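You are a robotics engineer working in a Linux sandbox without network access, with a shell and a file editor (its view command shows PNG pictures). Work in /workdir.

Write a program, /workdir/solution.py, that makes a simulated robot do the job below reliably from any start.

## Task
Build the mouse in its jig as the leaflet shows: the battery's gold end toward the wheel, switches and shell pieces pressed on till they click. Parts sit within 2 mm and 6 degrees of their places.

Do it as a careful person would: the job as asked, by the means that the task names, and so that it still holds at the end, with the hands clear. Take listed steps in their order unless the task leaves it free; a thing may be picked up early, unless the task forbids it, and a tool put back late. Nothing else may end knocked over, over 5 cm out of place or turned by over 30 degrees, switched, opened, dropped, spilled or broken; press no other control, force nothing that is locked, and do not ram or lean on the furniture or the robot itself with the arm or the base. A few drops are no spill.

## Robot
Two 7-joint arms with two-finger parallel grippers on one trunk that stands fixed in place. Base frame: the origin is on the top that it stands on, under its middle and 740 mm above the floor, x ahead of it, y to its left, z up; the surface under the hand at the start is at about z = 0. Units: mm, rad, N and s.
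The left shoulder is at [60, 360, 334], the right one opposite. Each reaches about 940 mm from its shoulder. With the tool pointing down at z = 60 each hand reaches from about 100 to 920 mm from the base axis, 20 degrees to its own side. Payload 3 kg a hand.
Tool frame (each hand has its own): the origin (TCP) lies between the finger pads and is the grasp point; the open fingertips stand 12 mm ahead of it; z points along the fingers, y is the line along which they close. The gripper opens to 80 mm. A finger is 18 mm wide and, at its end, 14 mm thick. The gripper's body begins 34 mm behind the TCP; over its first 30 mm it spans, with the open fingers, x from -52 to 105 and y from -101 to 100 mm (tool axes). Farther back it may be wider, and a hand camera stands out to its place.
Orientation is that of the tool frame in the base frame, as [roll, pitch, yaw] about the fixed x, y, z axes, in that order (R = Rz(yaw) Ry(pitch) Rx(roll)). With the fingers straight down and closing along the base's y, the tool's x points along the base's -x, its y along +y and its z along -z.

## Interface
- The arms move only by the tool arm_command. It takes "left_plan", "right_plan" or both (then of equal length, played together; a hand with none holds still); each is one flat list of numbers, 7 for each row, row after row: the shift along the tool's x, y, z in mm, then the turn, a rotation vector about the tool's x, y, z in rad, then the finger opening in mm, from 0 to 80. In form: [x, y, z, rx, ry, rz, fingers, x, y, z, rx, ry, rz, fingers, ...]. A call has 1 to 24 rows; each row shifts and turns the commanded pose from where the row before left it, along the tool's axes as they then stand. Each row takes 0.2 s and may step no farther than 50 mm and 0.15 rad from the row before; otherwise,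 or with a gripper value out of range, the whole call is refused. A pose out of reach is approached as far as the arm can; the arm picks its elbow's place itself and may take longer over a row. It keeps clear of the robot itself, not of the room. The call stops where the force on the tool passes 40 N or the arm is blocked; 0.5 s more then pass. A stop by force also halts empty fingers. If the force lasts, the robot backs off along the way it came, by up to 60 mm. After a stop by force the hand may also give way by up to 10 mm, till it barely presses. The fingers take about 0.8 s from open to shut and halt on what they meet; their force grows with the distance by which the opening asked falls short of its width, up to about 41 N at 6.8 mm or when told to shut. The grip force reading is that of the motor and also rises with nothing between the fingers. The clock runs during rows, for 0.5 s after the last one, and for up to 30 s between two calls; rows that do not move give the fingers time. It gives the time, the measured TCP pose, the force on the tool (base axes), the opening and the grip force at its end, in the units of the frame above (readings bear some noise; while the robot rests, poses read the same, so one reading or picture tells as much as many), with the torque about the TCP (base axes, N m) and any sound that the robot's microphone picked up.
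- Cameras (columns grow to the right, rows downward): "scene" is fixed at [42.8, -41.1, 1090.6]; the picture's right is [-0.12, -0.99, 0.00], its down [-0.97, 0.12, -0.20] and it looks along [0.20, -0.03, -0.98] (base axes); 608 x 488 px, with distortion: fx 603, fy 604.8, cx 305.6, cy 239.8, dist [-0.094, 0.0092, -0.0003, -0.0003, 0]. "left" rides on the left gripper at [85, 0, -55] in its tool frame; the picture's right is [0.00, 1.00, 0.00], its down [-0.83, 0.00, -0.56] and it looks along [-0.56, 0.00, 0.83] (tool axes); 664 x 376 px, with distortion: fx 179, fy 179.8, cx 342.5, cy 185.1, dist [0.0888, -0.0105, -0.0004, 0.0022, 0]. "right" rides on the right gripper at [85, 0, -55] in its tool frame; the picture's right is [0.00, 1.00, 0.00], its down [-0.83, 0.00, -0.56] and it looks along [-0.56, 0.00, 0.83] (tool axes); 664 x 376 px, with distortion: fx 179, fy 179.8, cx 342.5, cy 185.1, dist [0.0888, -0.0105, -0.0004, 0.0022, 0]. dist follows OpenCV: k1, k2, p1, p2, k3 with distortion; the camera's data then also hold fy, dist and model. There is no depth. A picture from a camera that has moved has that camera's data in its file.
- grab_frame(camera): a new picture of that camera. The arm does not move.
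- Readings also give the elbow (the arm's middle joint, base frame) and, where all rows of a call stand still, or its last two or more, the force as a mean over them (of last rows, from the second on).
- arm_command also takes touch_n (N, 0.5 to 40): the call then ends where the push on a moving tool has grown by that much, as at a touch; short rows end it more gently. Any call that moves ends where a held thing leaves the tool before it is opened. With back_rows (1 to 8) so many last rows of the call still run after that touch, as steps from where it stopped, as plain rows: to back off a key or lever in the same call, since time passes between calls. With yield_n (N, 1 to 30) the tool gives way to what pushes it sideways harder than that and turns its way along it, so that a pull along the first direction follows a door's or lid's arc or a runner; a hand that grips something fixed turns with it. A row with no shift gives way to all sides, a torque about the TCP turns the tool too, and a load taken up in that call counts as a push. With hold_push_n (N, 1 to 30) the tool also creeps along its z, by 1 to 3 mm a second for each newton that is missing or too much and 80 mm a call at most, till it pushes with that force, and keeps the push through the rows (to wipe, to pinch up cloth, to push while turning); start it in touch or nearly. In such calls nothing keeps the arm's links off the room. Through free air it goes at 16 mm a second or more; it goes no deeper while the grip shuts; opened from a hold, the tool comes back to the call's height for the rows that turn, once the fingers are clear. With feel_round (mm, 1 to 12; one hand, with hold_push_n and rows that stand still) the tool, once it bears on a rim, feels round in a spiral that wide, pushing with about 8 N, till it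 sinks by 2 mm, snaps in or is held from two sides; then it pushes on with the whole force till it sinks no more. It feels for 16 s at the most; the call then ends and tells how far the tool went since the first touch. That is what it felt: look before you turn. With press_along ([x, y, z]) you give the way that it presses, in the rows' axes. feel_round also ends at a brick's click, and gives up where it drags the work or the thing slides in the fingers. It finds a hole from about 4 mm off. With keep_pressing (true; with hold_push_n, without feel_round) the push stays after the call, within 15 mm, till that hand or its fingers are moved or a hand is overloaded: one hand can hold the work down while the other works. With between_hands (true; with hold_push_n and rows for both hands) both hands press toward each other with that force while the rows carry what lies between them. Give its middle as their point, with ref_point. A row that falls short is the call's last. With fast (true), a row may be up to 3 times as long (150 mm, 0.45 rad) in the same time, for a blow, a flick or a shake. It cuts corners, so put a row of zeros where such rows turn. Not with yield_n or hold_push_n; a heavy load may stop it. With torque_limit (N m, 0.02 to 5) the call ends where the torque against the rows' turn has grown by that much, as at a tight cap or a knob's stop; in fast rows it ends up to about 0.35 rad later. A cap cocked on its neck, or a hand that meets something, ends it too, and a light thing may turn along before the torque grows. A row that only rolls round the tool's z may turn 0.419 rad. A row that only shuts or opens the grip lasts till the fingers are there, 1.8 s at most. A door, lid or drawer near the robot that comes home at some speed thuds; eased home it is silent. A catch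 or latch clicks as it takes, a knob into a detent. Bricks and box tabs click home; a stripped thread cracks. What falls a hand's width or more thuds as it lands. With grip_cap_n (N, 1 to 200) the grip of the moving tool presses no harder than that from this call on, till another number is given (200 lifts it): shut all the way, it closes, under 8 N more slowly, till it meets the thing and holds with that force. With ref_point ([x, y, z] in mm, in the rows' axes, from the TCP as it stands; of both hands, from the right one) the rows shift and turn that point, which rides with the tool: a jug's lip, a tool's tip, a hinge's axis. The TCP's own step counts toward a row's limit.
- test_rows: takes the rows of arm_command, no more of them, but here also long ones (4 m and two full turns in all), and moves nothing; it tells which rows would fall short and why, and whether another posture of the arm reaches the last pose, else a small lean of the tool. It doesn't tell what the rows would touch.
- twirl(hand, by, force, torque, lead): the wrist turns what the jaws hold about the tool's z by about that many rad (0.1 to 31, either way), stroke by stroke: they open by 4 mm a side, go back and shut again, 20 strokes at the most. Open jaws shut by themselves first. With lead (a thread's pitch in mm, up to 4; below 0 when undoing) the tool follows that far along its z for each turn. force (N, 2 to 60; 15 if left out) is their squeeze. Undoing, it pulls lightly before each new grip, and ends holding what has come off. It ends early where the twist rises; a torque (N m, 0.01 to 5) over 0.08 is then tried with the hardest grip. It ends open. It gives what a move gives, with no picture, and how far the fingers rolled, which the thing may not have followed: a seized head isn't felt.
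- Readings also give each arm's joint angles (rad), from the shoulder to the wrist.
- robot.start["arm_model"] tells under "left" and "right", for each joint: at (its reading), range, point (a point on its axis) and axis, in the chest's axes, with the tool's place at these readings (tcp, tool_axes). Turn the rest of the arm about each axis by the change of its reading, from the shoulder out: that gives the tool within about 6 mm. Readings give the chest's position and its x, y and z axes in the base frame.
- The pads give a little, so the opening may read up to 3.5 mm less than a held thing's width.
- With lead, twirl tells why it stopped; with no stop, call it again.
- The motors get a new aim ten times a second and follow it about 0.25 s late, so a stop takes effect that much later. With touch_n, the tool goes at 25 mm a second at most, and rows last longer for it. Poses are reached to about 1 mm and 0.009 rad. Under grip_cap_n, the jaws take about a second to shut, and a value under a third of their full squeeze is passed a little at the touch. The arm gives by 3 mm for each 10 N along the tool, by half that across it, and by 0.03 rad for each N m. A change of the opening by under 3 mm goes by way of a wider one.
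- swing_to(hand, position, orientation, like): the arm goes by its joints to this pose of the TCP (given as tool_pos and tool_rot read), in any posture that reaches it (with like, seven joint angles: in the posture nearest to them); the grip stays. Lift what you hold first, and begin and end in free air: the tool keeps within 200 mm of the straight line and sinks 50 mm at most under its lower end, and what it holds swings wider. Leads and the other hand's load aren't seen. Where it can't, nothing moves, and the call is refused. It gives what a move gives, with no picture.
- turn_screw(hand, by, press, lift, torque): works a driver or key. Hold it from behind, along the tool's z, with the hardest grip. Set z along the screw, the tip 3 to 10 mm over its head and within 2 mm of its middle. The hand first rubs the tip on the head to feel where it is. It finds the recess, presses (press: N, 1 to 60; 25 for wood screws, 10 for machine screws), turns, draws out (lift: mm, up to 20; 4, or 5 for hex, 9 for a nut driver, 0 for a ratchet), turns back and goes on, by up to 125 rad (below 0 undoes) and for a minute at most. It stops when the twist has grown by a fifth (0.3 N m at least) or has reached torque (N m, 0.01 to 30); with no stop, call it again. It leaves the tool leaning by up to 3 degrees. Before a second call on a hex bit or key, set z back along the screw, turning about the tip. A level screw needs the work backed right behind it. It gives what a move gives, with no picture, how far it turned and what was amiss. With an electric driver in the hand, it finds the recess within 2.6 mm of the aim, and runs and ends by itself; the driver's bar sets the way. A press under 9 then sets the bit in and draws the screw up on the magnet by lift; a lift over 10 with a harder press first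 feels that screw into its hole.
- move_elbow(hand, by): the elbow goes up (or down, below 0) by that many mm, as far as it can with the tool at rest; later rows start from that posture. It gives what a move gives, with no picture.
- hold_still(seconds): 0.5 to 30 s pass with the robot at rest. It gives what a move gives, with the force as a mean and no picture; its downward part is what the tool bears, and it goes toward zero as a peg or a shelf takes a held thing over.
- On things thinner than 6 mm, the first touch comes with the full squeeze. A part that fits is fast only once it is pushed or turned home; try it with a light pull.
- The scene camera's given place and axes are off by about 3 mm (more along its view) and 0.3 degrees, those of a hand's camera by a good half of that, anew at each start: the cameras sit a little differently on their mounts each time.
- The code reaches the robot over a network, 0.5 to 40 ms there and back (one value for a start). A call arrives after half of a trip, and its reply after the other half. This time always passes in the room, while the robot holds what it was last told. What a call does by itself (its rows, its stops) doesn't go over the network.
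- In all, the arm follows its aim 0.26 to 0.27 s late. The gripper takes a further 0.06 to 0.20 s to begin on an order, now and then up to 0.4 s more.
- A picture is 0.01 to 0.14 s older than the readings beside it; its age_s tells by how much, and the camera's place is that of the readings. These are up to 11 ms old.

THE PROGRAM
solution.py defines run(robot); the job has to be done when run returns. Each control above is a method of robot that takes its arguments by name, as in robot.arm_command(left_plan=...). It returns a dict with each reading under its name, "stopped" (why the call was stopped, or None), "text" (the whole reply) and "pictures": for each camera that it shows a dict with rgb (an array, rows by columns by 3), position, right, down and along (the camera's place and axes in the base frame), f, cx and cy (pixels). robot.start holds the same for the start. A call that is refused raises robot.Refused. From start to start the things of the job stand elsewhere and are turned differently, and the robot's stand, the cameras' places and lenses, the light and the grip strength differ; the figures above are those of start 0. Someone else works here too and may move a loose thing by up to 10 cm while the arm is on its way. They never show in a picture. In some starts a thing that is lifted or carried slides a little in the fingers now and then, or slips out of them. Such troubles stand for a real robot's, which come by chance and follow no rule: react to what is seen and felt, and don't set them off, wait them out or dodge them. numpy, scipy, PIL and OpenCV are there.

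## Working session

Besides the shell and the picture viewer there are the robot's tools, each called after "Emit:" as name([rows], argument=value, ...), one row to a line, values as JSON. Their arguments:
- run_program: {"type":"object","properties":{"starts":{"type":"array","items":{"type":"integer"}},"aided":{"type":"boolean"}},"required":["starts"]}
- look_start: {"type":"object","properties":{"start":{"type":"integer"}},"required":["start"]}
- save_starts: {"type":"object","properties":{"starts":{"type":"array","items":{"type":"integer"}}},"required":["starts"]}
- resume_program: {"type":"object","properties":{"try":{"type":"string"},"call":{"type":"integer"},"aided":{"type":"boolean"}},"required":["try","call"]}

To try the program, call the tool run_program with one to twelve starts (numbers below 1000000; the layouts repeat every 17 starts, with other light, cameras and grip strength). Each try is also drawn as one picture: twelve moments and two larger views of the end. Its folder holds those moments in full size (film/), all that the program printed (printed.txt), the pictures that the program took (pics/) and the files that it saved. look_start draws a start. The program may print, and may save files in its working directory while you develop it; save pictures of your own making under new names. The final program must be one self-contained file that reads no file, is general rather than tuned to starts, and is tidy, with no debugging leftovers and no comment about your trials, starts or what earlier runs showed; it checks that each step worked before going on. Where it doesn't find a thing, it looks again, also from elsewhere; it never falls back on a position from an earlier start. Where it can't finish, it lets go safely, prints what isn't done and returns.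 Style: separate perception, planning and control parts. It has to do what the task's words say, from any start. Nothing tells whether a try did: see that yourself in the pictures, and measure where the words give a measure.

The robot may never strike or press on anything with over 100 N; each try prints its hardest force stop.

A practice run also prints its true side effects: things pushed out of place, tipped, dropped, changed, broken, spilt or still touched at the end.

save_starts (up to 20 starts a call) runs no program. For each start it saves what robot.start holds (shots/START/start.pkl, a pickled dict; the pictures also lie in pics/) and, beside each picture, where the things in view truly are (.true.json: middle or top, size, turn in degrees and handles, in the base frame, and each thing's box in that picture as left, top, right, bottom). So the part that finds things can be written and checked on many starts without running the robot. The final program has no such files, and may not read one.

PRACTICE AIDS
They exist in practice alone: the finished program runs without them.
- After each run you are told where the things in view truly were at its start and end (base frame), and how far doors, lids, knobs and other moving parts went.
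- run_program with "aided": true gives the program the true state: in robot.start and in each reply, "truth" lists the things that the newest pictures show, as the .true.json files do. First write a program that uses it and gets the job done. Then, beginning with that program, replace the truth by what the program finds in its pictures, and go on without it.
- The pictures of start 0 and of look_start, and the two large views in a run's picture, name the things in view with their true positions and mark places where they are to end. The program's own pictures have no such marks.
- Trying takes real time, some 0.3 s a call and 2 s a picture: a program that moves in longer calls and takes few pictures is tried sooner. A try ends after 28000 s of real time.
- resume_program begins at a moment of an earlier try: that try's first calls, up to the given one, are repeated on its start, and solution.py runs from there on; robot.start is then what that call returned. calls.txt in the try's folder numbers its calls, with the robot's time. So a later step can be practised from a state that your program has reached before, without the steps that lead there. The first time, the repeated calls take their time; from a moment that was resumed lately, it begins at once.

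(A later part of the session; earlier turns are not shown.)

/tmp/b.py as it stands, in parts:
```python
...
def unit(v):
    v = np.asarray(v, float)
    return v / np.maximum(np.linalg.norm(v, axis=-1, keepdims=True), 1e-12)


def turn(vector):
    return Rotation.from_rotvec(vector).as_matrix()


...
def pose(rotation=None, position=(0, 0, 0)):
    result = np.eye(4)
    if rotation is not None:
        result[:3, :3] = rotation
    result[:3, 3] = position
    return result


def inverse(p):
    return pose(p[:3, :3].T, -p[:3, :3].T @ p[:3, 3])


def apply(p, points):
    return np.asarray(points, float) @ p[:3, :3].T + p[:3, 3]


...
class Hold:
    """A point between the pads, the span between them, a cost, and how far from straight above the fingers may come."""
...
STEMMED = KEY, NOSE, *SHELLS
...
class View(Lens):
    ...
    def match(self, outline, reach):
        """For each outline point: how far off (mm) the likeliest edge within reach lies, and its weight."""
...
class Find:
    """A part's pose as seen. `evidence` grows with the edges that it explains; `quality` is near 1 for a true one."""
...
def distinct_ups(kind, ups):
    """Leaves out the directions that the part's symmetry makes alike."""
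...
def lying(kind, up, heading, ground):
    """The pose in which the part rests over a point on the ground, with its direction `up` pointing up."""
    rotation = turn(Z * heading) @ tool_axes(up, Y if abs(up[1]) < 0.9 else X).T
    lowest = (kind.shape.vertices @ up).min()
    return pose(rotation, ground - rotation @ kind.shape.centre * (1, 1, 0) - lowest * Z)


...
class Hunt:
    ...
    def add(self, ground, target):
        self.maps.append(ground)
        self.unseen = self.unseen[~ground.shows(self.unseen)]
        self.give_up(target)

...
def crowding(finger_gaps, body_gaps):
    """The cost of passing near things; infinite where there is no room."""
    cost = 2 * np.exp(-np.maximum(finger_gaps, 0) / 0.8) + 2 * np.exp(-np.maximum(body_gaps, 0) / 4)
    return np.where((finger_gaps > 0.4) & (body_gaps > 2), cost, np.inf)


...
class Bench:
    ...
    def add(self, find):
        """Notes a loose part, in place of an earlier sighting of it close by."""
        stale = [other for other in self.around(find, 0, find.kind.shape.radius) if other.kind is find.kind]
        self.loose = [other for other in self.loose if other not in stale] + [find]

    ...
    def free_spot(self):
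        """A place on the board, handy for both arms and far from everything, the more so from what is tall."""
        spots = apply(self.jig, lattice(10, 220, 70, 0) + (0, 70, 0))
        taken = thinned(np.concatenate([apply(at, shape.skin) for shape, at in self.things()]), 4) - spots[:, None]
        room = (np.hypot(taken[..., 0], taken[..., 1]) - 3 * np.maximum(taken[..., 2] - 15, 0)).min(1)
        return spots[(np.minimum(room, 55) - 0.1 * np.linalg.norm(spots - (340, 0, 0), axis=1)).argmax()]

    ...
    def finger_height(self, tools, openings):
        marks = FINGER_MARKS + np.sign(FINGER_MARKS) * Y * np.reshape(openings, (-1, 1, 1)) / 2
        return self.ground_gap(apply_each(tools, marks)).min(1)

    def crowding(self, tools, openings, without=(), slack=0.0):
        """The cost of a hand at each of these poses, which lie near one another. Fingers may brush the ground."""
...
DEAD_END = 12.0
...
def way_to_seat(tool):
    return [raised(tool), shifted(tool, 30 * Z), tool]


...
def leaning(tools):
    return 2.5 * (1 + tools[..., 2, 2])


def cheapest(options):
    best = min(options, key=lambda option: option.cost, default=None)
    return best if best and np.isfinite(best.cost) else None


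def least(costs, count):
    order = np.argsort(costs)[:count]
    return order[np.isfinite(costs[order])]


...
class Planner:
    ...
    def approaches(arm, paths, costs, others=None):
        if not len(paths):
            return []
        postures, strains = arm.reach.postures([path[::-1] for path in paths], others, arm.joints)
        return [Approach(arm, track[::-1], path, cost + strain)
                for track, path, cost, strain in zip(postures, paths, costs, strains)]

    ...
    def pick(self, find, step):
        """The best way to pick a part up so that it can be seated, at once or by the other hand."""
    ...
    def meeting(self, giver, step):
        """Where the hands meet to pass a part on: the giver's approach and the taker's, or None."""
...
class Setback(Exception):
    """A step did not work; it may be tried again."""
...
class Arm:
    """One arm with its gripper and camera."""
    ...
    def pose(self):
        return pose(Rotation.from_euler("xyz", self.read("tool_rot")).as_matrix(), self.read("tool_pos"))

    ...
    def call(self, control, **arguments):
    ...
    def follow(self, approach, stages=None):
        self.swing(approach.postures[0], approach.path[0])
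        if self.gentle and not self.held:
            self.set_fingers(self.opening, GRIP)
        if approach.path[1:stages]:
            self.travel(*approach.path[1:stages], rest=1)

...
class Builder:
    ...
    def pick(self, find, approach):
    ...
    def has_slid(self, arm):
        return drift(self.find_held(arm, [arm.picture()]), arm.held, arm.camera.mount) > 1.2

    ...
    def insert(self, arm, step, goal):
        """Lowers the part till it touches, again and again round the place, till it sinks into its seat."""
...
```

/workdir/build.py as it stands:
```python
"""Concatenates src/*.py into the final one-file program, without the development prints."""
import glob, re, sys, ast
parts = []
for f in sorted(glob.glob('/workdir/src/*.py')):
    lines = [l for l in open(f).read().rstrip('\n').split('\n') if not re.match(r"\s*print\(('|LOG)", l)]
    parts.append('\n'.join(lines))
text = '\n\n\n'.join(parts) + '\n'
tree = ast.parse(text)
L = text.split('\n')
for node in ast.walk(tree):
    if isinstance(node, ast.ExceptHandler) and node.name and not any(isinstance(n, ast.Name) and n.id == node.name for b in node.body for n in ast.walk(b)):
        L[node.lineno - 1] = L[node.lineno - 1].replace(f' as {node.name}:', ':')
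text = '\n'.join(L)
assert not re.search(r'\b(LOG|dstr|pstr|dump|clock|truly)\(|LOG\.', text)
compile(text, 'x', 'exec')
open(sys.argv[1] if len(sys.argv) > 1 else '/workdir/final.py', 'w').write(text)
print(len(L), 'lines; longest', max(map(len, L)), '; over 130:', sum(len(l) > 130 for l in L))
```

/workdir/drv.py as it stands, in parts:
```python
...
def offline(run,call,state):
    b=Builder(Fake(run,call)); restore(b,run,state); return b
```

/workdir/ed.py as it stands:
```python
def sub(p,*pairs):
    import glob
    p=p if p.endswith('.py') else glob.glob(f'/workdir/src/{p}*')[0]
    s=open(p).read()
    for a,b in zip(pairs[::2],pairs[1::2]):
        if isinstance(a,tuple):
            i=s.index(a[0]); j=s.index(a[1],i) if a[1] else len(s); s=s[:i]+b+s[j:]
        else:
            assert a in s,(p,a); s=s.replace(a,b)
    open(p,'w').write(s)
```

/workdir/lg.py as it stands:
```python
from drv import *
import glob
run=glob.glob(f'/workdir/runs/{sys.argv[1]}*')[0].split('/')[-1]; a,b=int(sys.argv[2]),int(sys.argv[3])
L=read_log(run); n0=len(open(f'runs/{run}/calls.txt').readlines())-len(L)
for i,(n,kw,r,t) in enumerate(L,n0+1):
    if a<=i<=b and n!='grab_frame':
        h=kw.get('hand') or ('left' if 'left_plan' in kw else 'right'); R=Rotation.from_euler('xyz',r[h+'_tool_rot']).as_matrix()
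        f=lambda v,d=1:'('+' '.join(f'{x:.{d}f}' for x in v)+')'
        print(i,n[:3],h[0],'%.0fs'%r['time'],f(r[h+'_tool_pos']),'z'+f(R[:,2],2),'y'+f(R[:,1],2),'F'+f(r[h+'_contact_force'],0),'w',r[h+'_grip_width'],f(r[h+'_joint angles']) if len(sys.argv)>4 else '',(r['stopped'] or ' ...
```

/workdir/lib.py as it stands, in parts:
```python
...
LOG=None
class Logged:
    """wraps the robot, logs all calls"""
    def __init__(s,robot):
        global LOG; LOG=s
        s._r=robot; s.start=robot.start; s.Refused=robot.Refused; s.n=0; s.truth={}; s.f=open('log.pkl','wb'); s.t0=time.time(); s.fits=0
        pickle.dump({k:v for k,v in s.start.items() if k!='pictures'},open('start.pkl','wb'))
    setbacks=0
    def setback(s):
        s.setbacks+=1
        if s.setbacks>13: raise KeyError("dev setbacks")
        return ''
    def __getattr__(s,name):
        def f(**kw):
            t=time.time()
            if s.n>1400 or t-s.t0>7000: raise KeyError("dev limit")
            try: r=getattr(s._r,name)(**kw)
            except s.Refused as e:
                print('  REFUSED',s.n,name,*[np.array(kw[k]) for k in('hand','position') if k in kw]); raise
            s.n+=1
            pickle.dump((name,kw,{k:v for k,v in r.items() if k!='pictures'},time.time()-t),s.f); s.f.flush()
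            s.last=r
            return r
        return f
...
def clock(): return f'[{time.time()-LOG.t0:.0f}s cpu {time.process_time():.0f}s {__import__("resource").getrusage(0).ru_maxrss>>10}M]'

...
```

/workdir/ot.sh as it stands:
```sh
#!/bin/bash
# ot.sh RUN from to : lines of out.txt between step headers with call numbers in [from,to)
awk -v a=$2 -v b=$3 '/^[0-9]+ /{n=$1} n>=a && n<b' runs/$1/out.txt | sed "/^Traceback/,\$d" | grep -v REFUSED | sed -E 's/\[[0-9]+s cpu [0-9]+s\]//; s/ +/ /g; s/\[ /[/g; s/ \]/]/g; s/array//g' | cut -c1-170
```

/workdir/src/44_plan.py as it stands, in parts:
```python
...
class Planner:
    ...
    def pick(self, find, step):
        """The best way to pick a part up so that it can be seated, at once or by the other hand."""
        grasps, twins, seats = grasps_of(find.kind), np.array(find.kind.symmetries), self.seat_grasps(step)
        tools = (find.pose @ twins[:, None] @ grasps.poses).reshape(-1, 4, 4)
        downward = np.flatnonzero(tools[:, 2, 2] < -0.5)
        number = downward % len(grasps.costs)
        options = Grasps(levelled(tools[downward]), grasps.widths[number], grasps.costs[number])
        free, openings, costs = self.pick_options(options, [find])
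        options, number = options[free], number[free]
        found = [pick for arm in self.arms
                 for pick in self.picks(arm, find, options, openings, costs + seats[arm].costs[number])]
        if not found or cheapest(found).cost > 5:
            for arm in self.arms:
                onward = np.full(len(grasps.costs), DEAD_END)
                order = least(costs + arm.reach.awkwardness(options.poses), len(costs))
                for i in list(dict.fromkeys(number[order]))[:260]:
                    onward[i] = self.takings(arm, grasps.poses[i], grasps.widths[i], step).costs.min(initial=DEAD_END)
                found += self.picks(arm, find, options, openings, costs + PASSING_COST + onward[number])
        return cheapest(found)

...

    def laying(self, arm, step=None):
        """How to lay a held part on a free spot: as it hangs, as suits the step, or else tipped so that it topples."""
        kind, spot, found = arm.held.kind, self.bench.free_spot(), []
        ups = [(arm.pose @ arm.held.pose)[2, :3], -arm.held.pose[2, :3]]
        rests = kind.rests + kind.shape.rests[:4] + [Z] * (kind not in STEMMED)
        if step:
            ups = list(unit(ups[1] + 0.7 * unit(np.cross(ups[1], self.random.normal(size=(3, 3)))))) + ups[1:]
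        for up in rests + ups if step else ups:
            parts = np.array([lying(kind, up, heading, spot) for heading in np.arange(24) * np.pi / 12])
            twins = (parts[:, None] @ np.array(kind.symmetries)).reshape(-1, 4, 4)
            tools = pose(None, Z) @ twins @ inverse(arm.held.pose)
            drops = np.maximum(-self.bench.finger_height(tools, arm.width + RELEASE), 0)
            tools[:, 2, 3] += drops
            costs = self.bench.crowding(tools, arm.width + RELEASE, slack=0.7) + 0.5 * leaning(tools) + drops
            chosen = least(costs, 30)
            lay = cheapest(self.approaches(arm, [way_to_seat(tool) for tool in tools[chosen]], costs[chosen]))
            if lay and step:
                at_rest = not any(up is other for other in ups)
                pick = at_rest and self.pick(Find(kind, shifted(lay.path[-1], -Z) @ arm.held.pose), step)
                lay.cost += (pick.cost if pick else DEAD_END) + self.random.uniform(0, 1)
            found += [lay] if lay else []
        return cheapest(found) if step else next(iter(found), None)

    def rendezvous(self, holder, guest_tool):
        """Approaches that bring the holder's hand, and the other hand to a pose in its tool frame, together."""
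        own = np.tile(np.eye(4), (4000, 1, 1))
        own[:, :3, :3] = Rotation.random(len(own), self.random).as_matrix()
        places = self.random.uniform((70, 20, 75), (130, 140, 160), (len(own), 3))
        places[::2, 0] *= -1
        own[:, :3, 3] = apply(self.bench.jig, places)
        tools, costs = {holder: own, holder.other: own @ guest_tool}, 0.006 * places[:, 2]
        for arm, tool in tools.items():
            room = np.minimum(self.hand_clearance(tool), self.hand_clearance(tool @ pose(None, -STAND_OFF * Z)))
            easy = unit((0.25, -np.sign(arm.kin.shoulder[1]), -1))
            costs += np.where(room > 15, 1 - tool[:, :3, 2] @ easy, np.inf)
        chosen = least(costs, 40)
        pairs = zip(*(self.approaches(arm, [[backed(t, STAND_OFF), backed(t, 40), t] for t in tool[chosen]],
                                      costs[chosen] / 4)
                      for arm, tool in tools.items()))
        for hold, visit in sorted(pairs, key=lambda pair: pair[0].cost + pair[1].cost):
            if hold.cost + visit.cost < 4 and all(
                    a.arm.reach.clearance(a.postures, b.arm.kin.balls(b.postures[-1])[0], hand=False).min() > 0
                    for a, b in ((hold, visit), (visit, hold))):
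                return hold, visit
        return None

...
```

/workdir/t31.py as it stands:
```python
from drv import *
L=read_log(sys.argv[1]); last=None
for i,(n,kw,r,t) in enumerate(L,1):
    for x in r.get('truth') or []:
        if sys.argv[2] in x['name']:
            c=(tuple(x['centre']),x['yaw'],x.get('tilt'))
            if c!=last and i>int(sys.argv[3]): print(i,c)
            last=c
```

```bash
cd /workdir && cat > t34.py <<'EOF'
from drv import *
import glob
run='042_start137'
sts=sorted(int(f.split('_')[-1][:-4]) for f in glob.glob(f'runs/{run}/state_*.pkl'))
want=[int(a) for a in sys.argv[1:]]
for i,(c,step) in enumerate(zip(sts,STEPS)):
    if want and i not in want: continue
    b=offline(run,c,c); k=step.kind
    b.bench.loose=[f for f in b.bench.loose if f.kind is not k]
    spot=b.bench.free_spot()
    for up in distinct_ups(k,k.rests+k.shape.rests)[:9]:
        r=[]
        for h in (0.3,1.9,4):
            f=Find(k,lying(k,up,h,spot)); b.bench.loose.append(f)
            a=b.planner.pick(f,step); b.bench.loose.remove(f); r.append(a and round(float(a.cost),1))
        print(i,k.name,up,'h',round(np.ptp(k.shape.vertices@up),1),r,flush=True)
EOF
(python t34.py 0 1 2 3 4 5 6 7 8 > v/o1.txt &) ; timeout 560 python t34.py 9 10 11 12; cat v/o1.txt
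```

```text
9 nose strip [0.   1.   0.03] h 7.7 [4.7, 4.7, 4.8]
9 nose strip [-0.   -0.96 -0.26] h 9.8 [5.8, 5.8, 5.8]
9 nose strip [0.95 0.29 0.1 ] h 10.1 [None, None, None]
9 nose strip [-0.95  0.29  0.1 ] h 10.1 [None, None, None]
9 nose strip [ 0.92 -0.    0.4 ] h 16.2 [None, None, None]
9 nose strip [-0.92  0.    0.4 ] h 16.2 [None, None, None]
9 nose strip [-0.   -0.75  0.67] h 18.8 [4.3, 14.4, 14.4]
9 nose strip [-0.  0.  1.] h 24.3 [1.6, 1.6, 1.6]
10 left button [ 0.94 -0.14 -0.31] h 19.1 [4.2, 4.2, 4.3]
10 left button [ 0.85 -0.21 -0.49] h 19.4 [4.2, 4.2, 4.2]
10 left button [-0.91  0.21  0.36] h 17.3 [3.7, 3.5, 3.9]
10 left button [ 0.64 -0.06  0.77] h 39.0 [3.1, 3.9, 3.1]
10 left button [-0.39  0.    0.92] h 30.9 [2.1, 2.3, 2.1]
10 left button [-0.33  0.91  0.24] h 41.3 [16.8, 16.8, 16.8]
10 left button [ 0.  1. -0.] h 51.3 [16.9, 16.9, 16.9]
10 left button [0.   0.76 0.65] h 45.2 [17.2, 17.2, 18.1]
11 right button [-0.94 -0.14 -0.31] h 19.1 [4.2, 4.4, 4.1]
11 right button [-0.85 -0.21 -0.49] h 19.4 [4.1, 4.2, 4.1]
11 right button [0.91 0.21 0.36] h 17.3 [3.7, 3.4, 3.3]
11 right button [-0.64 -0.06  0.77] h 39.0 [3.1, 3.8, 3.0]
11 right button [0.39 0.   0.92] h 30.9 [2.2, 2.4, 2.1]
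11 right button [0.33 0.91 0.24] h 41.3 [16.8, 16.8, 16.8]
11 right button [ 0.  1. -0.] h 51.3 [17.0, 16.9, 17.0]
11 right button [-0.    0.76  0.65] h 45.2 [17.1, 17.2, 17.1]
12 palm cover [-0.02  0.16 -0.99] h 39.5 [3.7, 3.7, 3.7]
12 palm cover [0.   0.11 0.99] h 37.9 [1.4, 1.4, 1.4]
12 palm cover [ 0. -1. -0.] h 60.6 [None, None, None]
12 palm cover [ 0.   -0.63  0.78] h 49.6 [1.8, 2.1, 14.3]
0 lens [0. 0. 1.] h 15.0 [2.1, 2.1, 2.1]
0 lens [-0.    0.95 -0.31] h 12.6 [4.6, 4.6, 4.5]
0 lens [-0.97  0.   -0.26] h 18.4 [4.4, 4.5, 4.4]
0 lens [-0. -0. -1.] h 15.0 [4.3, 4.3, 4.3]
1 circuit board [ 0. -0.  1.] h 19.1 [0.8, 0.8, 0.7]
1 circuit board [ 0.    0.55 -0.84] h 25.2 [3.6, 3.6, 3.7]
1 circuit board [ 0.   -0.93 -0.38] h 38.2 [3.4, 3.4, 3.4]
1 circuit board [ 0.66  0.34 -0.68] h 34.5 [3.3, 3.5, 3.3]
1 circuit board [-0.66  0.34 -0.68] h 34.5 [3.3, 3.5, 3.3]
1 circuit board [ 0.  0. -1.] h 19.0 [3.3, 3.2, 3.3]
1 circuit board [-0. -1. -0.] h 40.5 [3.4, 3.4, 3.4]
1 circuit board [1. 0. 0.] h 44.0 [3.9, 3.5, 3.6]
1 circuit board [-1.  0.  0.] h 44.0 [3.5, 3.4, 3.4]
2 switch [-1. -0. -0.] h 5.9 [7.4, 7.8, 7.4]
2 switch [0. 0. 1.] h 9.5 [3.1, 3.1, 3.1]
2 switch [ 0.  0. -1.] h 9.5 [5.4, 5.4, 5.4]
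2 switch [-0.45  0.   -0.89] h 10.4 [7.0, 7.1, 7.0]
2 switch [-0.  1. -0.] h 12.7 [6.7, 6.8, 6.6]
```

```bash
cd /workdir && cat v/o1.txt | tail -n +19; python - <<'EOF'
from drv import *
v=NOSE.shape.vertices; print(v[v[:,0]>0][:,1:].round(1).tolist())
EOF
cat > e.py <<'EOF'
from ed import sub
sub('15','''Hold((0, 50, 23), 9 * X, 0.1)], mirrors=0.35)''','''Hold((0, 50, 23), 9 * X, 0.1),
     Hold((0, 51.7, 9), 7.5 * Y, 1), Hold((0, 48.3, 15), (0, -2, 24.3), 2)], mirrors=0.35)''',
'''[Hold((0, -4, 13), 56 * X), Hold''','''[Hold((0, -4, 13), 56 * X), Hold((0, -17, 13), 54 * X, 2),
     Hold''')
EOF
python e.py; python t34.py 9 12
```

```text
3 switch [-1. -0. -0.] h 5.9 [7.4, 7.4, 7.5]
3 switch [0. 0. 1.] h 9.5 [3.2, 3.2, 3.2]
3 switch [ 0.  0. -1.] h 9.5 [5.5, 5.5, 5.5]
[[55.5, 8.0], [55.4, 11.2], [55.0, 14.4], [54.1, 17.6], [52.7, 20.7], [50.5, 23.9], [47.4, 27.1], [47.3, 25.2], [49.8, 22.3], [51.5, 19.5], [52.6, 16.6], [53.2, 13.7], [53.5, 10.9], [53.5, 8.0], [47.9, 2.8], [50.8, 2.8], [47.9, 21.5], [50.8, 21.5]]
9 nose strip [0.   1.   0.03] h 7.7 [4.7, 4.7, 4.8]
9 nose strip [-0.   -0.96 -0.26] h 9.8 [5.8, 5.8, 5.8]
9 nose strip [0.95 0.29 0.1 ] h 10.1 [16.9, 16.8, 16.8]
9 nose strip [-0.95  0.29  0.1 ] h 10.1 [16.9, 16.9, 16.9]
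9 nose strip [ 0.92 -0.    0.4 ] h 16.2 [15.4, 15.4, 15.4]
9 nose strip [-0.92  0.    0.4 ] h 16.2 [15.4, 15.5, 15.4]
9 nose strip [-0.   -0.75  0.67] h 18.8 [4.3, 14.4, 14.4]
9 nose strip [-0.  0.  1.] h 24.3 [1.6, 1.6, 1.6]
12 palm cover [-0.02  0.16 -0.99] h 39.5 [3.7, 3.7, 3.7]
12 palm cover [0.   0.11 0.99] h 37.9 [1.4, 1.4, 1.4]
12 palm cover [ 0. -1. -0.] h 60.6 [16.6, 16.6, 16.6]
12 palm cover [ 0.   -0.63  0.78] h 49.6 [1.8, 2.1, 5.8]
```

```bash
cd /workdir && tail -n +22 v/o1.txt; cat > e.py <<'EOF'
from ed import sub
sub('15','''Hold((0, 51.7, 9), 7.5 * Y, 1), ''','')
sub('44',('''    def laying(self''','''    def rendezvous'''),'''    def laying_with(self, arm, up, spot):
        """How to bring a held part down on a spot with one of its directions pointing up."""
        kind = arm.held.kind
        parts = np.array([lying(kind, up, heading, spot) for heading in np.arange(24) * np.pi / 12])
        twins = (parts[:, None] @ np.array(kind.symmetries)).reshape(-1, 4, 4)
        tools = pose(None, Z) @ twins @ inverse(arm.held.pose)
        drops = np.maximum(-self.bench.finger_height(tools, arm.width + RELEASE), 0)
        tools[:, 2, 3] += drops
        costs = self.bench.crowding(tools, arm.width + RELEASE, slack=0.7) + 0.5 * leaning(tools) + drops
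        chosen = least(costs, 30)
        return cheapest(self.approaches(arm, [way_to_seat(tool) for tool in tools[chosen]], costs[chosen]))

    def laying(self, arm, step=None):
        """How to lay a held part on a free spot: on a side that suits the step or tipped toward it, else as it hangs."""
        kind, spot, found = arm.held.kind, self.bench.free_spot(), []
        hanging, upright = (arm.pose @ arm.held.pose)[2, :3], -arm.held.pose[2, :3]
        rests = kind.rests + kind.shape.rests[:4] + [Z] * (kind not in STEMMED)
        for rest in distinct_ups(kind, rests) if step else []:
            pick = self.pick(Find(kind, lying(kind, rest, 0, spot)), step)
            rest = max(np.array(kind.symmetries)[:, :3, :3] @ rest, key=upright.dot)
            angle = np.arccos(np.clip(upright @ rest, -1, 1))
            for lean in np.unique(np.minimum(angle, (0.55, 0.7, 0.85, np.pi))):
                lay = self.laying_with(arm, turn(lean * unit(np.cross(upright, rest))) @ upright, spot)
                if lay:
                    lay.cost += 2 * (pick.cost if pick else DEAD_END) + 15 * (angle - lean) + self.random.uniform(0, 3)
                    found.append(lay)
        return cheapest(found) or self.laying_with(arm, hanging, spot) or self.laying_with(arm, upright, spot)

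''')
EOF
python e.py; cat > t35.py <<'EOF'
from drv import *
import glob
run='042_start137'
sts=sorted(int(f.split('_')[-1][:-4]) for f in glob.glob(f'runs/{run}/state_*.pkl'))
for i,up in ((9,(.95,.29,.1)),(9,(-.95,.29,.1)),(10,(0,1,0)),(12,(0,-1,0)),(2,(1,0,0)),(4,(1,0,0)),(6,(1,0,0))):
    c,step=sts[i],STEPS[i]
    b=offline(run,c,c); k=step.kind
    b.bench.loose=[f for f in b.bench.loose if f.kind is not k]
    spot=b.bench.free_spot()
    f=Find(k,lying(k,unit(up),1,spot)); b.bench.loose.append(f)
    a=b.planner.pick(f,step); b.bench.loose.remove(f)
    a.arm.held=Find(k,inverse(a.path[-1])@f.pose); a.arm.readings[a.arm.side+'_grip_width']=a.width-1
    t=time.time(); l=b.planner.laying(a.arm,step)
    P=l.path[-1]@a.arm.held.pose
    print(k.name,up,round(a.cost,1),'w',round(a.width,1),'tool',a.path[-1][2,:3],'->',P[2,:3],'drop',round(apply(P,k.shape.vertices)[:,2].min()-12,1),round(l.cost,1),round(time.time()-t),'s', bool(b.planner.meeting(a.arm,step)),flush=True)
EOF
python t35.py
```

```text
3 switch [-0.45  0.   -0.89] h 10.4 [7.0, 7.1, 6.9]
3 switch [-0.  1. -0.] h 12.7 [6.7, 6.7, 6.6]
4 wheel [1. 0. 0.] h 14.0 [4.6, 4.6, 4.6]
4 wheel [0. 0. 1.] h 23.2 [1.7, 1.7, 1.7]
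5 battery [0. 0. 1.] h 14.0 [2.3, 2.2, 2.2]
5 battery [0. 1. 0.] h 50.0 [4.8, 4.8, 4.8]
5 battery [ 0.   -0.95  0.32] h 50.4 [5.6, 5.7, 5.6]
6 weight [1. 0. 0.] h 10.9 [5.0, 5.1, 5.1]
6 weight [0. 0. 1.] h 13.8 [2.9, 2.9, 2.9]
nose strip (0.95, 0.29, 0.1) 16.8 w 24.5 tool [ 0. -0. -1.] -> [0.66 0.75 0.09] drop 4.9 27.2 4 s False
nose strip (-0.95, 0.29, 0.1) 16.9 w 24.5 tool [ 0.  0. -1.] -> [-0.66  0.75  0.09] drop 4.9 27.2 4 s False
left button (0, 1, 0) 16.9 w 37.3 tool [ 0.26  0.   -0.97] -> [-0.36  0.71  0.61] drop 3.0 20.4 5 s False
palm cover (0, -1, 0) 16.6 w 54.8 tool [ 0.  0. -1.] -> [ 0.   -0.63  0.78] drop 1.0 4.7 5 s True
switch (1, 0, 0) 7.4 w 12.7 tool [ 0.  0. -1.] -> [1. 0. 0.] drop 1.0 16.5 3 s True
wheel (1, 0, 0) 4.7 w 23.2 tool [-0.26  0.   -0.97] -> [ 1. -0. -0.] drop 1.0 11.2 3 s True
weight (1, 0, 0) 5.1 w 10.9 tool [ 0.26 -0.   -0.97] -> [1. 0. 0.] drop 1.0 11.7 4 s True
```

```bash
cd /workdir && cat > e.py <<'EOF'
from ed import sub
sub('44','''                onward = np.full(len(grasps.costs), DEAD_END)
''','''                onward = DEAD_END * (1.7 + 0.7 * grasps.poses[:, :3, 2] @ find.kind.shape.rests[0])
''','costs.min(initial=DEAD_END)','costs.min(initial=onward[i])',
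'''"""The best way to pick a part up so that it can be seated, at once or by the other hand."""''',
'''"""The best way to pick a part up to be seated: at once, by the other hand, or after being laid flat."""''',
'''2 * (pick.cost if pick else DEAD_END)''','''2 * (pick.cost if pick else 2 * DEAD_END)''')
EOF
python e.py; python t35.py; grep -n DEAD_END src/*; tail -n +31 v/o1.txt
```

```text
nose strip (0.95, 0.29, 0.1) 20.2 w 24.5 tool [ 0.46  0.   -0.89] -> [0.95 0.29 0.1 ] drop 1.0 40.5 4 s False
nose strip (-0.95, 0.29, 0.1) 20.3 w 24.5 tool [ 0.68 -0.   -0.74] -> [-0.95  0.29  0.1 ] drop 1.0 42.9 4 s False
left button (0, 1, 0) 21.7 w 37.3 tool [ 0.71  0.   -0.71] -> [ 0.88  0.26 -0.41] drop 1.0 17.1 5 s False
palm cover (0, -1, 0) 22.2 w 54.8 tool [ 0.5   0.   -0.87] -> [ 0.   -0.95  0.32] drop 1.0 14.4 5 s True
switch (1, 0, 0) 7.4 w 12.7 tool [ 0.  0. -1.] -> [1. 0. 0.] drop 1.0 16.5 4 s True
wheel (1, 0, 0) 4.7 w 23.2 tool [-0.26  0.   -0.97] -> [ 1. -0. -0.] drop 1.0 11.2 4 s True
weight (1, 0, 0) 5.1 w 10.9 tool [ 0.26 -0.   -0.97] -> [1. 0. 0.] drop 1.0 11.7 4 s True
src/44_plan.py:6:DEAD_END = 12.0
src/44_plan.py:249:                onward = DEAD_END * (1.7 + 0.7 * grasps.poses[:, :3, 2] @ find.kind.shape.rests[0])
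src/44_plan.py:381:                    lay.cost += 2 * (pick.cost if pick else 2 * DEAD_END) + 15 * (angle - lean) + self.random.uniform(0, 3)
7 weight [1. 0. 0.] h 10.9 [5.0, 5.0, 5.0]
7 weight [0. 0. 1.] h 13.8 [3.0, 3.0, 3.0]
8 speed key [1.   0.01 0.06] h 9.1 [3.5, 3.5, 3.4]
8 speed key [-1.    0.01  0.06] h 9.1 [3.4, 3.5, 3.5]
8 speed key [-0.   -1.    0.08] h 16.2 [5.1, 5.2, 5.1]
8 speed key [-0.    0.91  0.42] h 14.8 [2.4, 2.1, 2.1]
8 speed key [-0.   -0.09 -1.  ] h 26.7 [2.9, 2.9, 2.9]
8 speed key [0. 1. 0.] h 16.0 [3.3, 3.3, 3.3]
8 speed key [-0.  0.  1.] h 27.9 [0.9, 1.0, 0.9]
```

```bash
cd /workdir && sed -i 's/(0.55, 0.7, 0.85, np.pi)/(0.2, 0.4, 0.6, 0.8, np.pi)/' src/44_plan.py && python t35.py
```

```text
nose strip (0.95, 0.29, 0.1) 20.2 w 24.5 tool [ 0.46  0.   -0.89] -> [0.55 0.82 0.12] drop 3.0 22.2 5 s False
nose strip (-0.95, 0.29, 0.1) 20.3 w 24.5 tool [ 0.68 -0.   -0.74] -> [-0.32  0.94  0.12] drop 4.0 19.5 5 s False
left button (0, 1, 0) 21.7 w 37.3 tool [ 0.71  0.   -0.71] -> [ 0.89  0.22 -0.4 ] drop 1.7 16.4 6 s False
palm cover (0, -1, 0) 22.2 w 54.8 tool [ 0.5   0.   -0.87] -> [ 0.   -0.96  0.27] drop 1.0 15.8 6 s True
switch (1, 0, 0) 7.4 w 12.7 tool [ 0.  0. -1.] -> [1. 0. 0.] drop 1.0 16.5 4 s True
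wheel (1, 0, 0) 4.7 w 23.2 tool [-0.26  0.   -0.97] -> [ 1.   -0.   -0.06] drop 1.0 12.0 4 s True
weight (1, 0, 0) 5.1 w 10.9 tool [ 0.26 -0.   -0.97] -> [1.   0.   0.06] drop 1.0 12.6 5 s True
```

```bash
cd /workdir && python wrap.py 120; ./ot.sh 042_start134 130 260 | head -50; echo; ./ot.sh 042_start135 650 900 | cut -c1-150; ./ot.sh 042_start136 630 660 | head -12
```

```text
MANUAL         """How to lay a held part on a free spot: on a side that suits the step or tipped toward it, else as it hangs."""
                    lay.cost += 2 * (pick.cost if pick
                                     else 2 * DEAD_END) + 15 * (angle - lean) + self.random.uniform(0, 3)
140 circuit board [284s cpu 44s 360M]
 again -0.12 1.16 cost 0.9
!! 145 it is no longer where it was seen 
145 circuit board [295s cpu 46s 360M]
 board 147 [-0.16 0.1 0.] [-0. 0. 0.] 1.5
 review 152 [-5.4 1.69 -0.01] [0. 0. 6.2] -0.35
 examined 159 [419. -59. 23.] 845 2 False ('circuit board', ([417.5, -51. , 21.7]), 0.75)
 again 0.78 0.52 cost 0.9
 grasp left [0.12 0.23 -0.12] [-0. -0. 0.3] width 14.1 of 14.3 [0.4 -0.8 -0.4] 0
 held 1 [-0.36 0.04 0.08] [0.5 -0. 0.] 211 1.12 14.1
 hover 171 left [-0. 34.2 19.88] [127.1 -127.1 0.3]
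 held 1 [-0.11 0.02 -0.09] [0.3 1.2 0.1] 205 1.11 14.1
 poke [0.34 -0.28 -0.11] 0 0 14.1
 base 182 [-0.42 -0.34 -0.] [-0. -0. -0.2] 1.44 placed [-0.33 -0.26 -0.6] [-0.1 0.4 0.4] 1.14 true [0.7 0.3 0.1] yaw -90.0 tilt 0
182 switch [366s cpu 55s 360M]
!! 184 the left arm stopped on its way: out of reach 
185 switch [426s cpu 75s 393M]
 board 188 [-0.06 -0.02 0.] [-0. 0. 0.1] 1.46
 !! the left arm stopped on its way: out of reach [[1.44 0.36 0.18 2.36 0.09 0.53 0.8]]
 !! the right arm finds no free way [[1.73 0.04 0.55 2.74 -0.77 0.88 1.33]]
 !! the right arm finds no free way [[1.76 -0.09 0.56 2.86 -0.05 0.79 -2.94]]
 plunger 3.34
 examined 210 [-21. -93. 4.] 79 2 False ('switch', ([-12.9, -95. , 5.2]), 0.82)
 plunger -0.42
 again 0.65 8.76 cost 4.2
!! 215 it is no longer where it was seen 
215 switch [547s cpu 114s 393M]
 board 218 [0.35 -0.58 0.] [-0. 0. 0.3] 1.67
 !! the right arm finds no free way [[1.41 -0.01 -0.02 2.88 1.51 0.53 -2.14]]
 plunger 3.67
 review 230 [0.22 -0.04 0.02] [-0. -0. 1.7] 0.9
!! 235 the right arm stopped on its way: out of reach 
236 switch [611s cpu 134s 409M]
 board 239 [0.12 -0.02 0.] [-0. 0. 0.5] 1.81
!! 239 the right arm finds no free way 
240 switch [646s cpu 152s 409M]
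 board 242 [-0.23 -0.63 -0.] [-0. 0. 0.2] 1.82
 plunger 1.29
 again 0.91 0.51 cost 6.4
 grasp right [-0.01 0. -0.05] [0.2 -0.1 -0.1] width 5.8 of 6.2 [-0.4 0.3 0.5] 0
 laid 256 [380. -45. 17.] [-0.35 -0. -1.16] [0. -0.1 0.] [-0.01 -0.02 1.]
 plunger 5.99
 examined 264 [380. -45. 17.] 82 2 False ('switch', ([379.7, -45.2, 16.1]), 1.12)
 plunger 2.49
 again 0.94 0.17 cost 3.8
 grasp right [-0.14 0.28 0.09] [-0.2 -0.1 0.2] width 11.3 of 12.7 [1.2 -0.8 -0.5] 0
 plunger 1.72
 held 1 [-0.64 0.31 -0.68] [0. 0.2 0.1] 31 0.97 11.3
 hover 276 right [-6.05 0. 16.28] [180. -0. 2.3]
 plunger 2.11

653 palm cover [1364s cpu 209s 548M]
 review 659 [0.01 0.4 -0.41] [-0.9 0.1 -0.3] 0.87
 again 0.96 0.53 cost 1.4
 grasp right [0.24 -0.17 -0.36] [0.2 -0.1 0.1] width 54.9 of 55.5 [0. -0.5 0.2] 0
!! 670 it slipped out of the fingers 
670 palm cover [1386s cpu 212s 548M]
 board 672 [-0.17 -0.14 0.] [0. -0. 0.2] 1.73
 examined 679 [422. 6. 29.] 1014 2 False ('palm cover', ([419.7, 0.5, 27.5]), 0.97)
 again 0.93 0.39 cost 1.5
 grasp right [-0.27 -0.19 -0.43] [0.2 -0.1 0.2] width 54.9 of 55.5 [0. -0.4 0.2] 0
 held 3 [-0.07 -0.04 0.03] [1.3 0.7 3.5] 87 0.48 54.6
 hover 705 right [-0.99 -8.84 22.4] [127.3 -120. 4.5]
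 held 1 [-0.54 0.11 0.68] [-1. 6.1 -0.8] 41 0.37 54.6
!! 706 it slid in the fingers 
707 palm cover [1456s cpu 217s 548M]
 board 709 [-0.38 0.18 -0.] [0. -0. 0.3] 1.2
 held 3 [-1.95 -0.37 2.85] [-0.3 -8.1 0.1] 10 0.05 53.0
 laid 727 [440. -35. 34.] [0.33 -0.12 1.14] [0.1 0.1 0.] [0.01 0.24 0.97]
 examined 734 [440. -35. 34.] 1311 2 False ('palm cover', ([444.3, -30.4, 27.4]), 1.14)
 again 0.9 0.17 cost 1.4
 grasp right [-0.31 -0.02 0.36] [-0. 0.1 0.1] width 54.8 of 55.5 [-0.3 0. 1.] 0
 held 3 [-3.32 1.22 3.11] [0.5 -0.1 1.7] 108 0.86 54.3
 hover 759 right [0.87 -11.5 26.36] [125.3 -121.8 6.5]
 held 1 [0.16 0.52 1.41] [0.2 7.8 -0.8] 35 0.33 53.0
!! 760 it slid in the fingers 
761 palm cover [1550s cpu 224s 548M]
 board 763 [0.78 -0.12 -0.] [0. -0. 0.4] 1.21
 held 3 [-2.3 0.38 1.75] [-3.5 -5.3 -1.2] 13 0.08 53.0
 laid 780 [440. -35. 40.] [-0.35 -0. 7.32] [0.2 0.1 -0.1] [-0.06 0.2 0.98]
 examined 787 [440. -35. 40.] 963 2 False ('palm cover', ([445.4, -34.9, 28.]), 0.94)
 again 0.93 1.0 cost 1.5
 grasp right [0.27 0.16 0.18] [0.1 -0.1 0.1] width 55.0 of 55.5 [-0.8 0.3 -0.9] 0
 held 3 [1.05 -0.32 -0.31] [0.8 -1.5 -1.] 170 0.94 55.0
 hover 812 right [0.03 -7.31 21.84] [122.5 -124.7 6.1]
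 held 1 [0.54 -0.06 0.05] [-0.3 1.1 0.1] 100 0.89 55.0
 poke [0.08 0.64 9.4] 6 1 55.0
 poke [0.08 0.48 0.11] 7 1 55.0
 base 825 [-0.68 0.39 -0.05] [-0. 0. 0.9] 1.54 placed [-0.45 -0.45 -0.76] [-1.1 -1. -0.] 0.75 true [-0.2 0.4 0.5] yaw -90.0 tilt 0
 press palm cover 829 [0.01 0.4 -0.91] [0.1 -0. -0.1] {'snaps': 7, 'pops': 1} [0. -5. 51.95] [-0. 0. -1.]
 base 835 [-0.77 0.11 -0.05] [-0. 0. 0.4] 1.75 placed [-0.09 -0.16 -0.69] [-0.3 0.6 0.5] 0.89 true [-0.2 0.4 0.4] yaw -90.0 tilt 0
 press nose strip 839 [-1.12 0.78 -1.6] [0.1 -0. -0.2] {'snaps': 7, 'pops': 2} [5.26 56.18 43.94] [0.46 -0.12 -0.88]
 press nose strip 844 [-0.02 -0.52 -2.3] [0.2 -0.1 -0.1] {'snaps': 8, 'pops': 2} [5.26 56.18 43.94] [0.46 -0.12 -0.88]
 press speed key 849 [-0.04 0.91 -0.56] [0.1 -0. -0.] {'snaps': 8, 'pops': 2} [7.43 11.89 55.7] [-0.12 -0.46 -0.88]
 press palm cover 854 [0.6 0.07 -0.71] [-0.1 -0.2 -0.2] {'snaps': 8, 'pops': 2} [-0. -5. 51.95] [-0. 0. -1.]
 press right button 859 [0.38 0.06 1.71] [0.4 -0.2 -0.1] {'snaps': 9, 'pops': 2} [31.24 20.93 45.63] [-0. 0. -1.]
The mouse is built.
861 [1738s cpu 242s 548M]
633 right button [1372s cpu 206s 530M]
 review 639 [-0.07 -0.09 0.23] [-0. -0. -0.] 0.76
 again 0.96 0.16 cost 2.9
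 grasp left [0.26 0.31 0.3] [0. 0.2 -0.1] width 58.3 of 59.3 [0.3 0.1 0.] 0
!! 648 the left arm stopped on its way: out of reach 
649 right button [1399s cpu 212s 530M]
 !! it slipped out of the fingers [[1.04 0.28 0.03 2.41 0.05 0.47 1.21]]
 board 654 [-0.16 -0.1 0.] [0. -0. -0.4] 1.41
 examined 666 [110. -201. 5.] 87 2 False ('right button', ([116.4, -220.9, 7.5]), 0.82)
 review 672 [0.02 -0.07 0.03] [-0. -0.1 0.1] 0.73
 again 0.99 0.32 cost 7.1
 grasp right [-0.55 -0.65 -0.88] [-0.1 0.1 -0.2] width 8.9 of 10.0 [-2.6 0.3 0.5] 0.3
```

```bash
cd /workdir && python lg.py 042_start135 740 762 | cut -c1-150; python t31.py 042_start135 cover 735 | head -14; python - <<'EOF'
import glob,re,collections,numpy as np
D=collections.defaultdict(list)
for f in glob.glob('/workdir/runs/04*/out.txt')+glob.glob('/workdir/runs/03[789]*/out.txt'):
    L=[l for l in open(f) if 'plunger' not in l]
    for i,l in enumerate(L):
        m=re.match(r'\d+ ([a-z ]+?) +\[',l)
        if m: k=m[1]
        if l.startswith('  hover') and i+2<len(L) and 'held 1' in L[i+1]:
            D[k,'slid' in L[i+2]].append(float(L[i+1].split()[-2]))
for k in sorted(D): print(k,len(D[k]),np.sort(D[k])[:8])
EOF
```

```text
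740 swi r 1224s (455.3 -17.4 31.0) z(-0.00 -0.00 -1.00) y(-0.75 0.66 0.00) F(-0 1 0) w 63.2   
741 arm r 1226s (455.2 -17.5 30.9) z(-0.00 -0.00 -1.00) y(-0.75 0.66 0.00) F(-0 0 1) w 54.8   
742 arm r 1227s (435.7 -19.0 112.0) z(-0.00 -0.00 -1.00) y(-0.75 0.66 0.00) F(-0 0 0) w 54.8   
744 swi r 1231s (396.4 134.4 134.9) z(0.45 0.43 -0.79) y(-0.06 -0.86 -0.50) F(0 0 0) w 54.3   
745 swi l 1234s (450.4 275.9 144.8) z(-0.31 -0.88 -0.36) y(-0.94 0.23 0.23) F(-1 0 -1) w 0.0   
746 arm l 1235s (424.9 205.9 115.7) z(-0.31 -0.88 -0.36) y(-0.94 0.24 0.23) F(0 -0 -0) w 0.0   
748 arm l 1236s (448.0 276.3 144.7) z(-0.31 -0.88 -0.37) y(-0.94 0.23 0.23) F(0 -0 -1) w 0.0   
749 swi l 1239s (379.7 469.9 470.4) z(0.00 -0.00 -1.00) y(0.00 1.00 -0.00) F(0 0 -0) w 0.0   
750 swi r 1243s (428.9 -36.3 134.7) z(-0.10 0.08 -0.99) y(-0.20 0.97 0.10) F(-0 -1 -1) w 54.3   
751 swi r 1245s (437.3 -77.4 109.5) z(-0.12 0.87 -0.47) y(0.97 0.00 -0.24) F(0 0 0) w 54.3   
752 swi l 1249s (499.3 19.1 230.5) z(-0.57 -0.68 -0.46) y(0.69 -0.70 0.17) F(0 0 -1) w 0.0   
753 arm l 1250s (453.9 -33.9 191.2) z(-0.57 -0.68 -0.46) y(0.69 -0.70 0.17) F(-1 0 -0) w 0.0   
755 arm l 1251s (497.5 20.6 231.4) z(-0.57 -0.68 -0.46) y(0.69 -0.70 0.17) F(0 -0 0) w 0.0   
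756 swi l 1256s (379.7 470.0 470.1) z(-0.00 0.00 -1.00) y(-0.00 1.00 0.00) F(-0 0 0) w 0.0   
757 swi r 1258s (346.9 -34.3 98.5) z(-0.36 0.22 -0.91) y(0.56 0.83 -0.03) F(0 0 -0) w 53.0   
758 swi r 1260s (287.5 15.0 109.8) z(-0.11 0.01 -0.99) y(-0.04 1.00 0.01) F(0 0 0) w 53.0   
759 arm r 1261s (285.8 15.0 57.5) z(-0.11 0.01 -0.99) y(-0.04 1.00 0.01) F(-7 -2 7) w 53.0   
761 arm r 1262s (287.0 13.5 109.2) z(-0.11 0.01 -0.99) y(-0.04 1.00 0.01) F(-0 1 0) w 53.0   pop
762 swi r 1263s (354.8 9.1 91.8) z(-0.18 -0.04 -0.98) y(0.21 0.97 -0.07) F(-0 0 -1) w 53.0   
742 ((425.0, -32.0, 109.0), -41.0, 6)
744 ((411.0, 134.0, 134.0), 86.0, 35)
750 ((416.0, -39.0, 129.0), -78.0, 6)
751 ((439.0, -65.0, 117.0), -180.0, 56)
755 ((439.0, -64.0, 117.0), -180.0, 56)
757 ((336.0, -27.0, 92.0), -124.0, 22)
758 ((276.0, 15.0, 100.0), -88.0, 4)
759 ((275.0, 14.0, 42.0), -88.0, 12)
761 ((276.0, 13.0, 94.0), -88.0, 12)
762 ((343.0, 11.0, 78.0), -102.0, 10)
764 ((343.0, 11.0, 78.0), -103.0, 10)
765 ((397.0, 151.0, 111.0), 146.0, 47)
767 ((397.0, 150.0, 110.0), 146.0, 47)
769 ((397.0, 151.0, 110.0), 146.0, 47)
('battery', False) 21 [0.76 0.77 0.81 0.85 0.85 0.86 0.86 0.89]
('circuit board', False) 25 [1.03 1.05 1.06 1.1  1.11 1.11 1.12 1.12]
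('left button', False) 19 [0.64 0.7  0.7  0.71 0.74 0.76 0.76 0.76]
('left button', True) 2 [0.99 1.08]
('lens', False) 22 [0.35 0.35 0.37 0.43 0.46 0.5  0.61 0.65]
('lens', True) 1 [0.86]
('nose strip', False) 21 [0.71 0.79 0.86 0.88 0.89 0.91 0.91 0.94]
('palm cover', False) 16 [0.55 0.6  0.6  0.64 0.71 0.73 0.74 0.77]
('palm cover', True) 5 [0.33 0.34 0.37 0.6  0.87]
('right button', False) 19 [0.63 0.65 0.68 0.71 0.72 0.73 0.75 0.77]
('speed key', False) 19 [0.3  0.32 0.57 0.57 0.58 0.59 0.61 0.63]
('switch', False) 53 [0.56 0.59 0.61 0.62 0.64 0.65 0.66 0.66]
('weight', False) 40 [0.52 0.62 0.67 0.68 0.71 0.71 0.72 0.74]
('weight', True) 1 [1.24]
('wheel', False) 24 [0.73 0.79 0.82 0.84 0.85 0.85 0.88 0.9 ]
```

```bash
cd /workdir && cat > e.py <<'EOF'
from ed import sub
sub('44','''"""How to lay a held part on a free spot: on a side that suits the step or tipped toward it, else as it hangs."""''',
'''"""How to lay a held part on a free spot: as it hangs, or on or tipped toward a side that suits the step."""''',
('''                    lay.cost += 2 * (pick''','''                    found.append(lay)'''),'''                    lay.cost += 2 * onward + 15 * (angle - lean) + self.random.uniform(0, 3)
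''','''            rest = max(np''','''            onward = pick.cost if pick else 2 * DEAD_END
            rest = max(np''')
sub('24','odds > -0.3','odds > -0.6')
sub('62','''        arm.follow(approach, 1)
        above = self''','''        arm.follow(approach, 1)
        self.check_hold(arm, width)
        above = self''','''        if self.has_slid(arm) or abs(arm.width - width) > 0.35:
            raise Setback("it slid in the fingers")
''','''        self.check_hold(arm, width)
''','''    def meet(self''','''    def check_hold(self, arm, width):
        if abs(arm.width - width) > 0.35 or self.has_slid(arm):
            raise Setback("it slid in the fingers")

    def meet(self''')
EOF
python e.py; cat > dev_s.py <<'EOF'
import sys; sys.path.insert(0,'/workdir')
from drv import *
import random
def run(robot):
    out=sys.stdout; sys.stdout=open('out.txt','w',1)
    rnd=random.Random(int(np.asarray(robot.start['pictures']['scene']['rgb']).sum())); call=lib.Arm.call; dropped=set()
    def dropping(self,control,**kw):
        r=call(self,control,**kw)
        if self.held and not self.other.held and self.pose[2,3]>70 and self.held.kind not in dropped and len(dropped)<6 and rnd.random()<(0.1 if self.held.kind in STEMMED else 0.2):
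            dropped.add(self.held.kind); print('  DROP',lib.LOG.n,self.held.kind.name,self.pose[:3,3])
            return call(self,'arm_command',**{self.side+'_plan':[0]*6+[min(80,self.width+8)]+[0]*6+[min(80,self.width+8)]+[0]*7})
        return r
    lib.Arm.call=dropping
    L=Logged(robot); L.limit=2200; L.setbacks=-10
    try: lib.run(L)
    except Exception: traceback.print_exc(file=sys.stdout)
    print(lib.LOG.n,clock()); sys.stdout=out
    L=open('out.txt').readlines(); print(''.join([l[:110].rstrip()+'\n' for l in L if l.startswith('!!') and 'slipped' not in l][-8:]+L[-2:]))
EOF
sed -i 's/if s.n>1400 or/if s.n>s.limit or/; s/^    setbacks=0/    setbacks=0; limit=1400/' lib.py; cp dev_s.py solution.py; python build.py /tmp/b.py; python lint.py /tmp/b.py 120
```

```text
2962 lines; longest 120 ; over 130: 0
0 over 120
```

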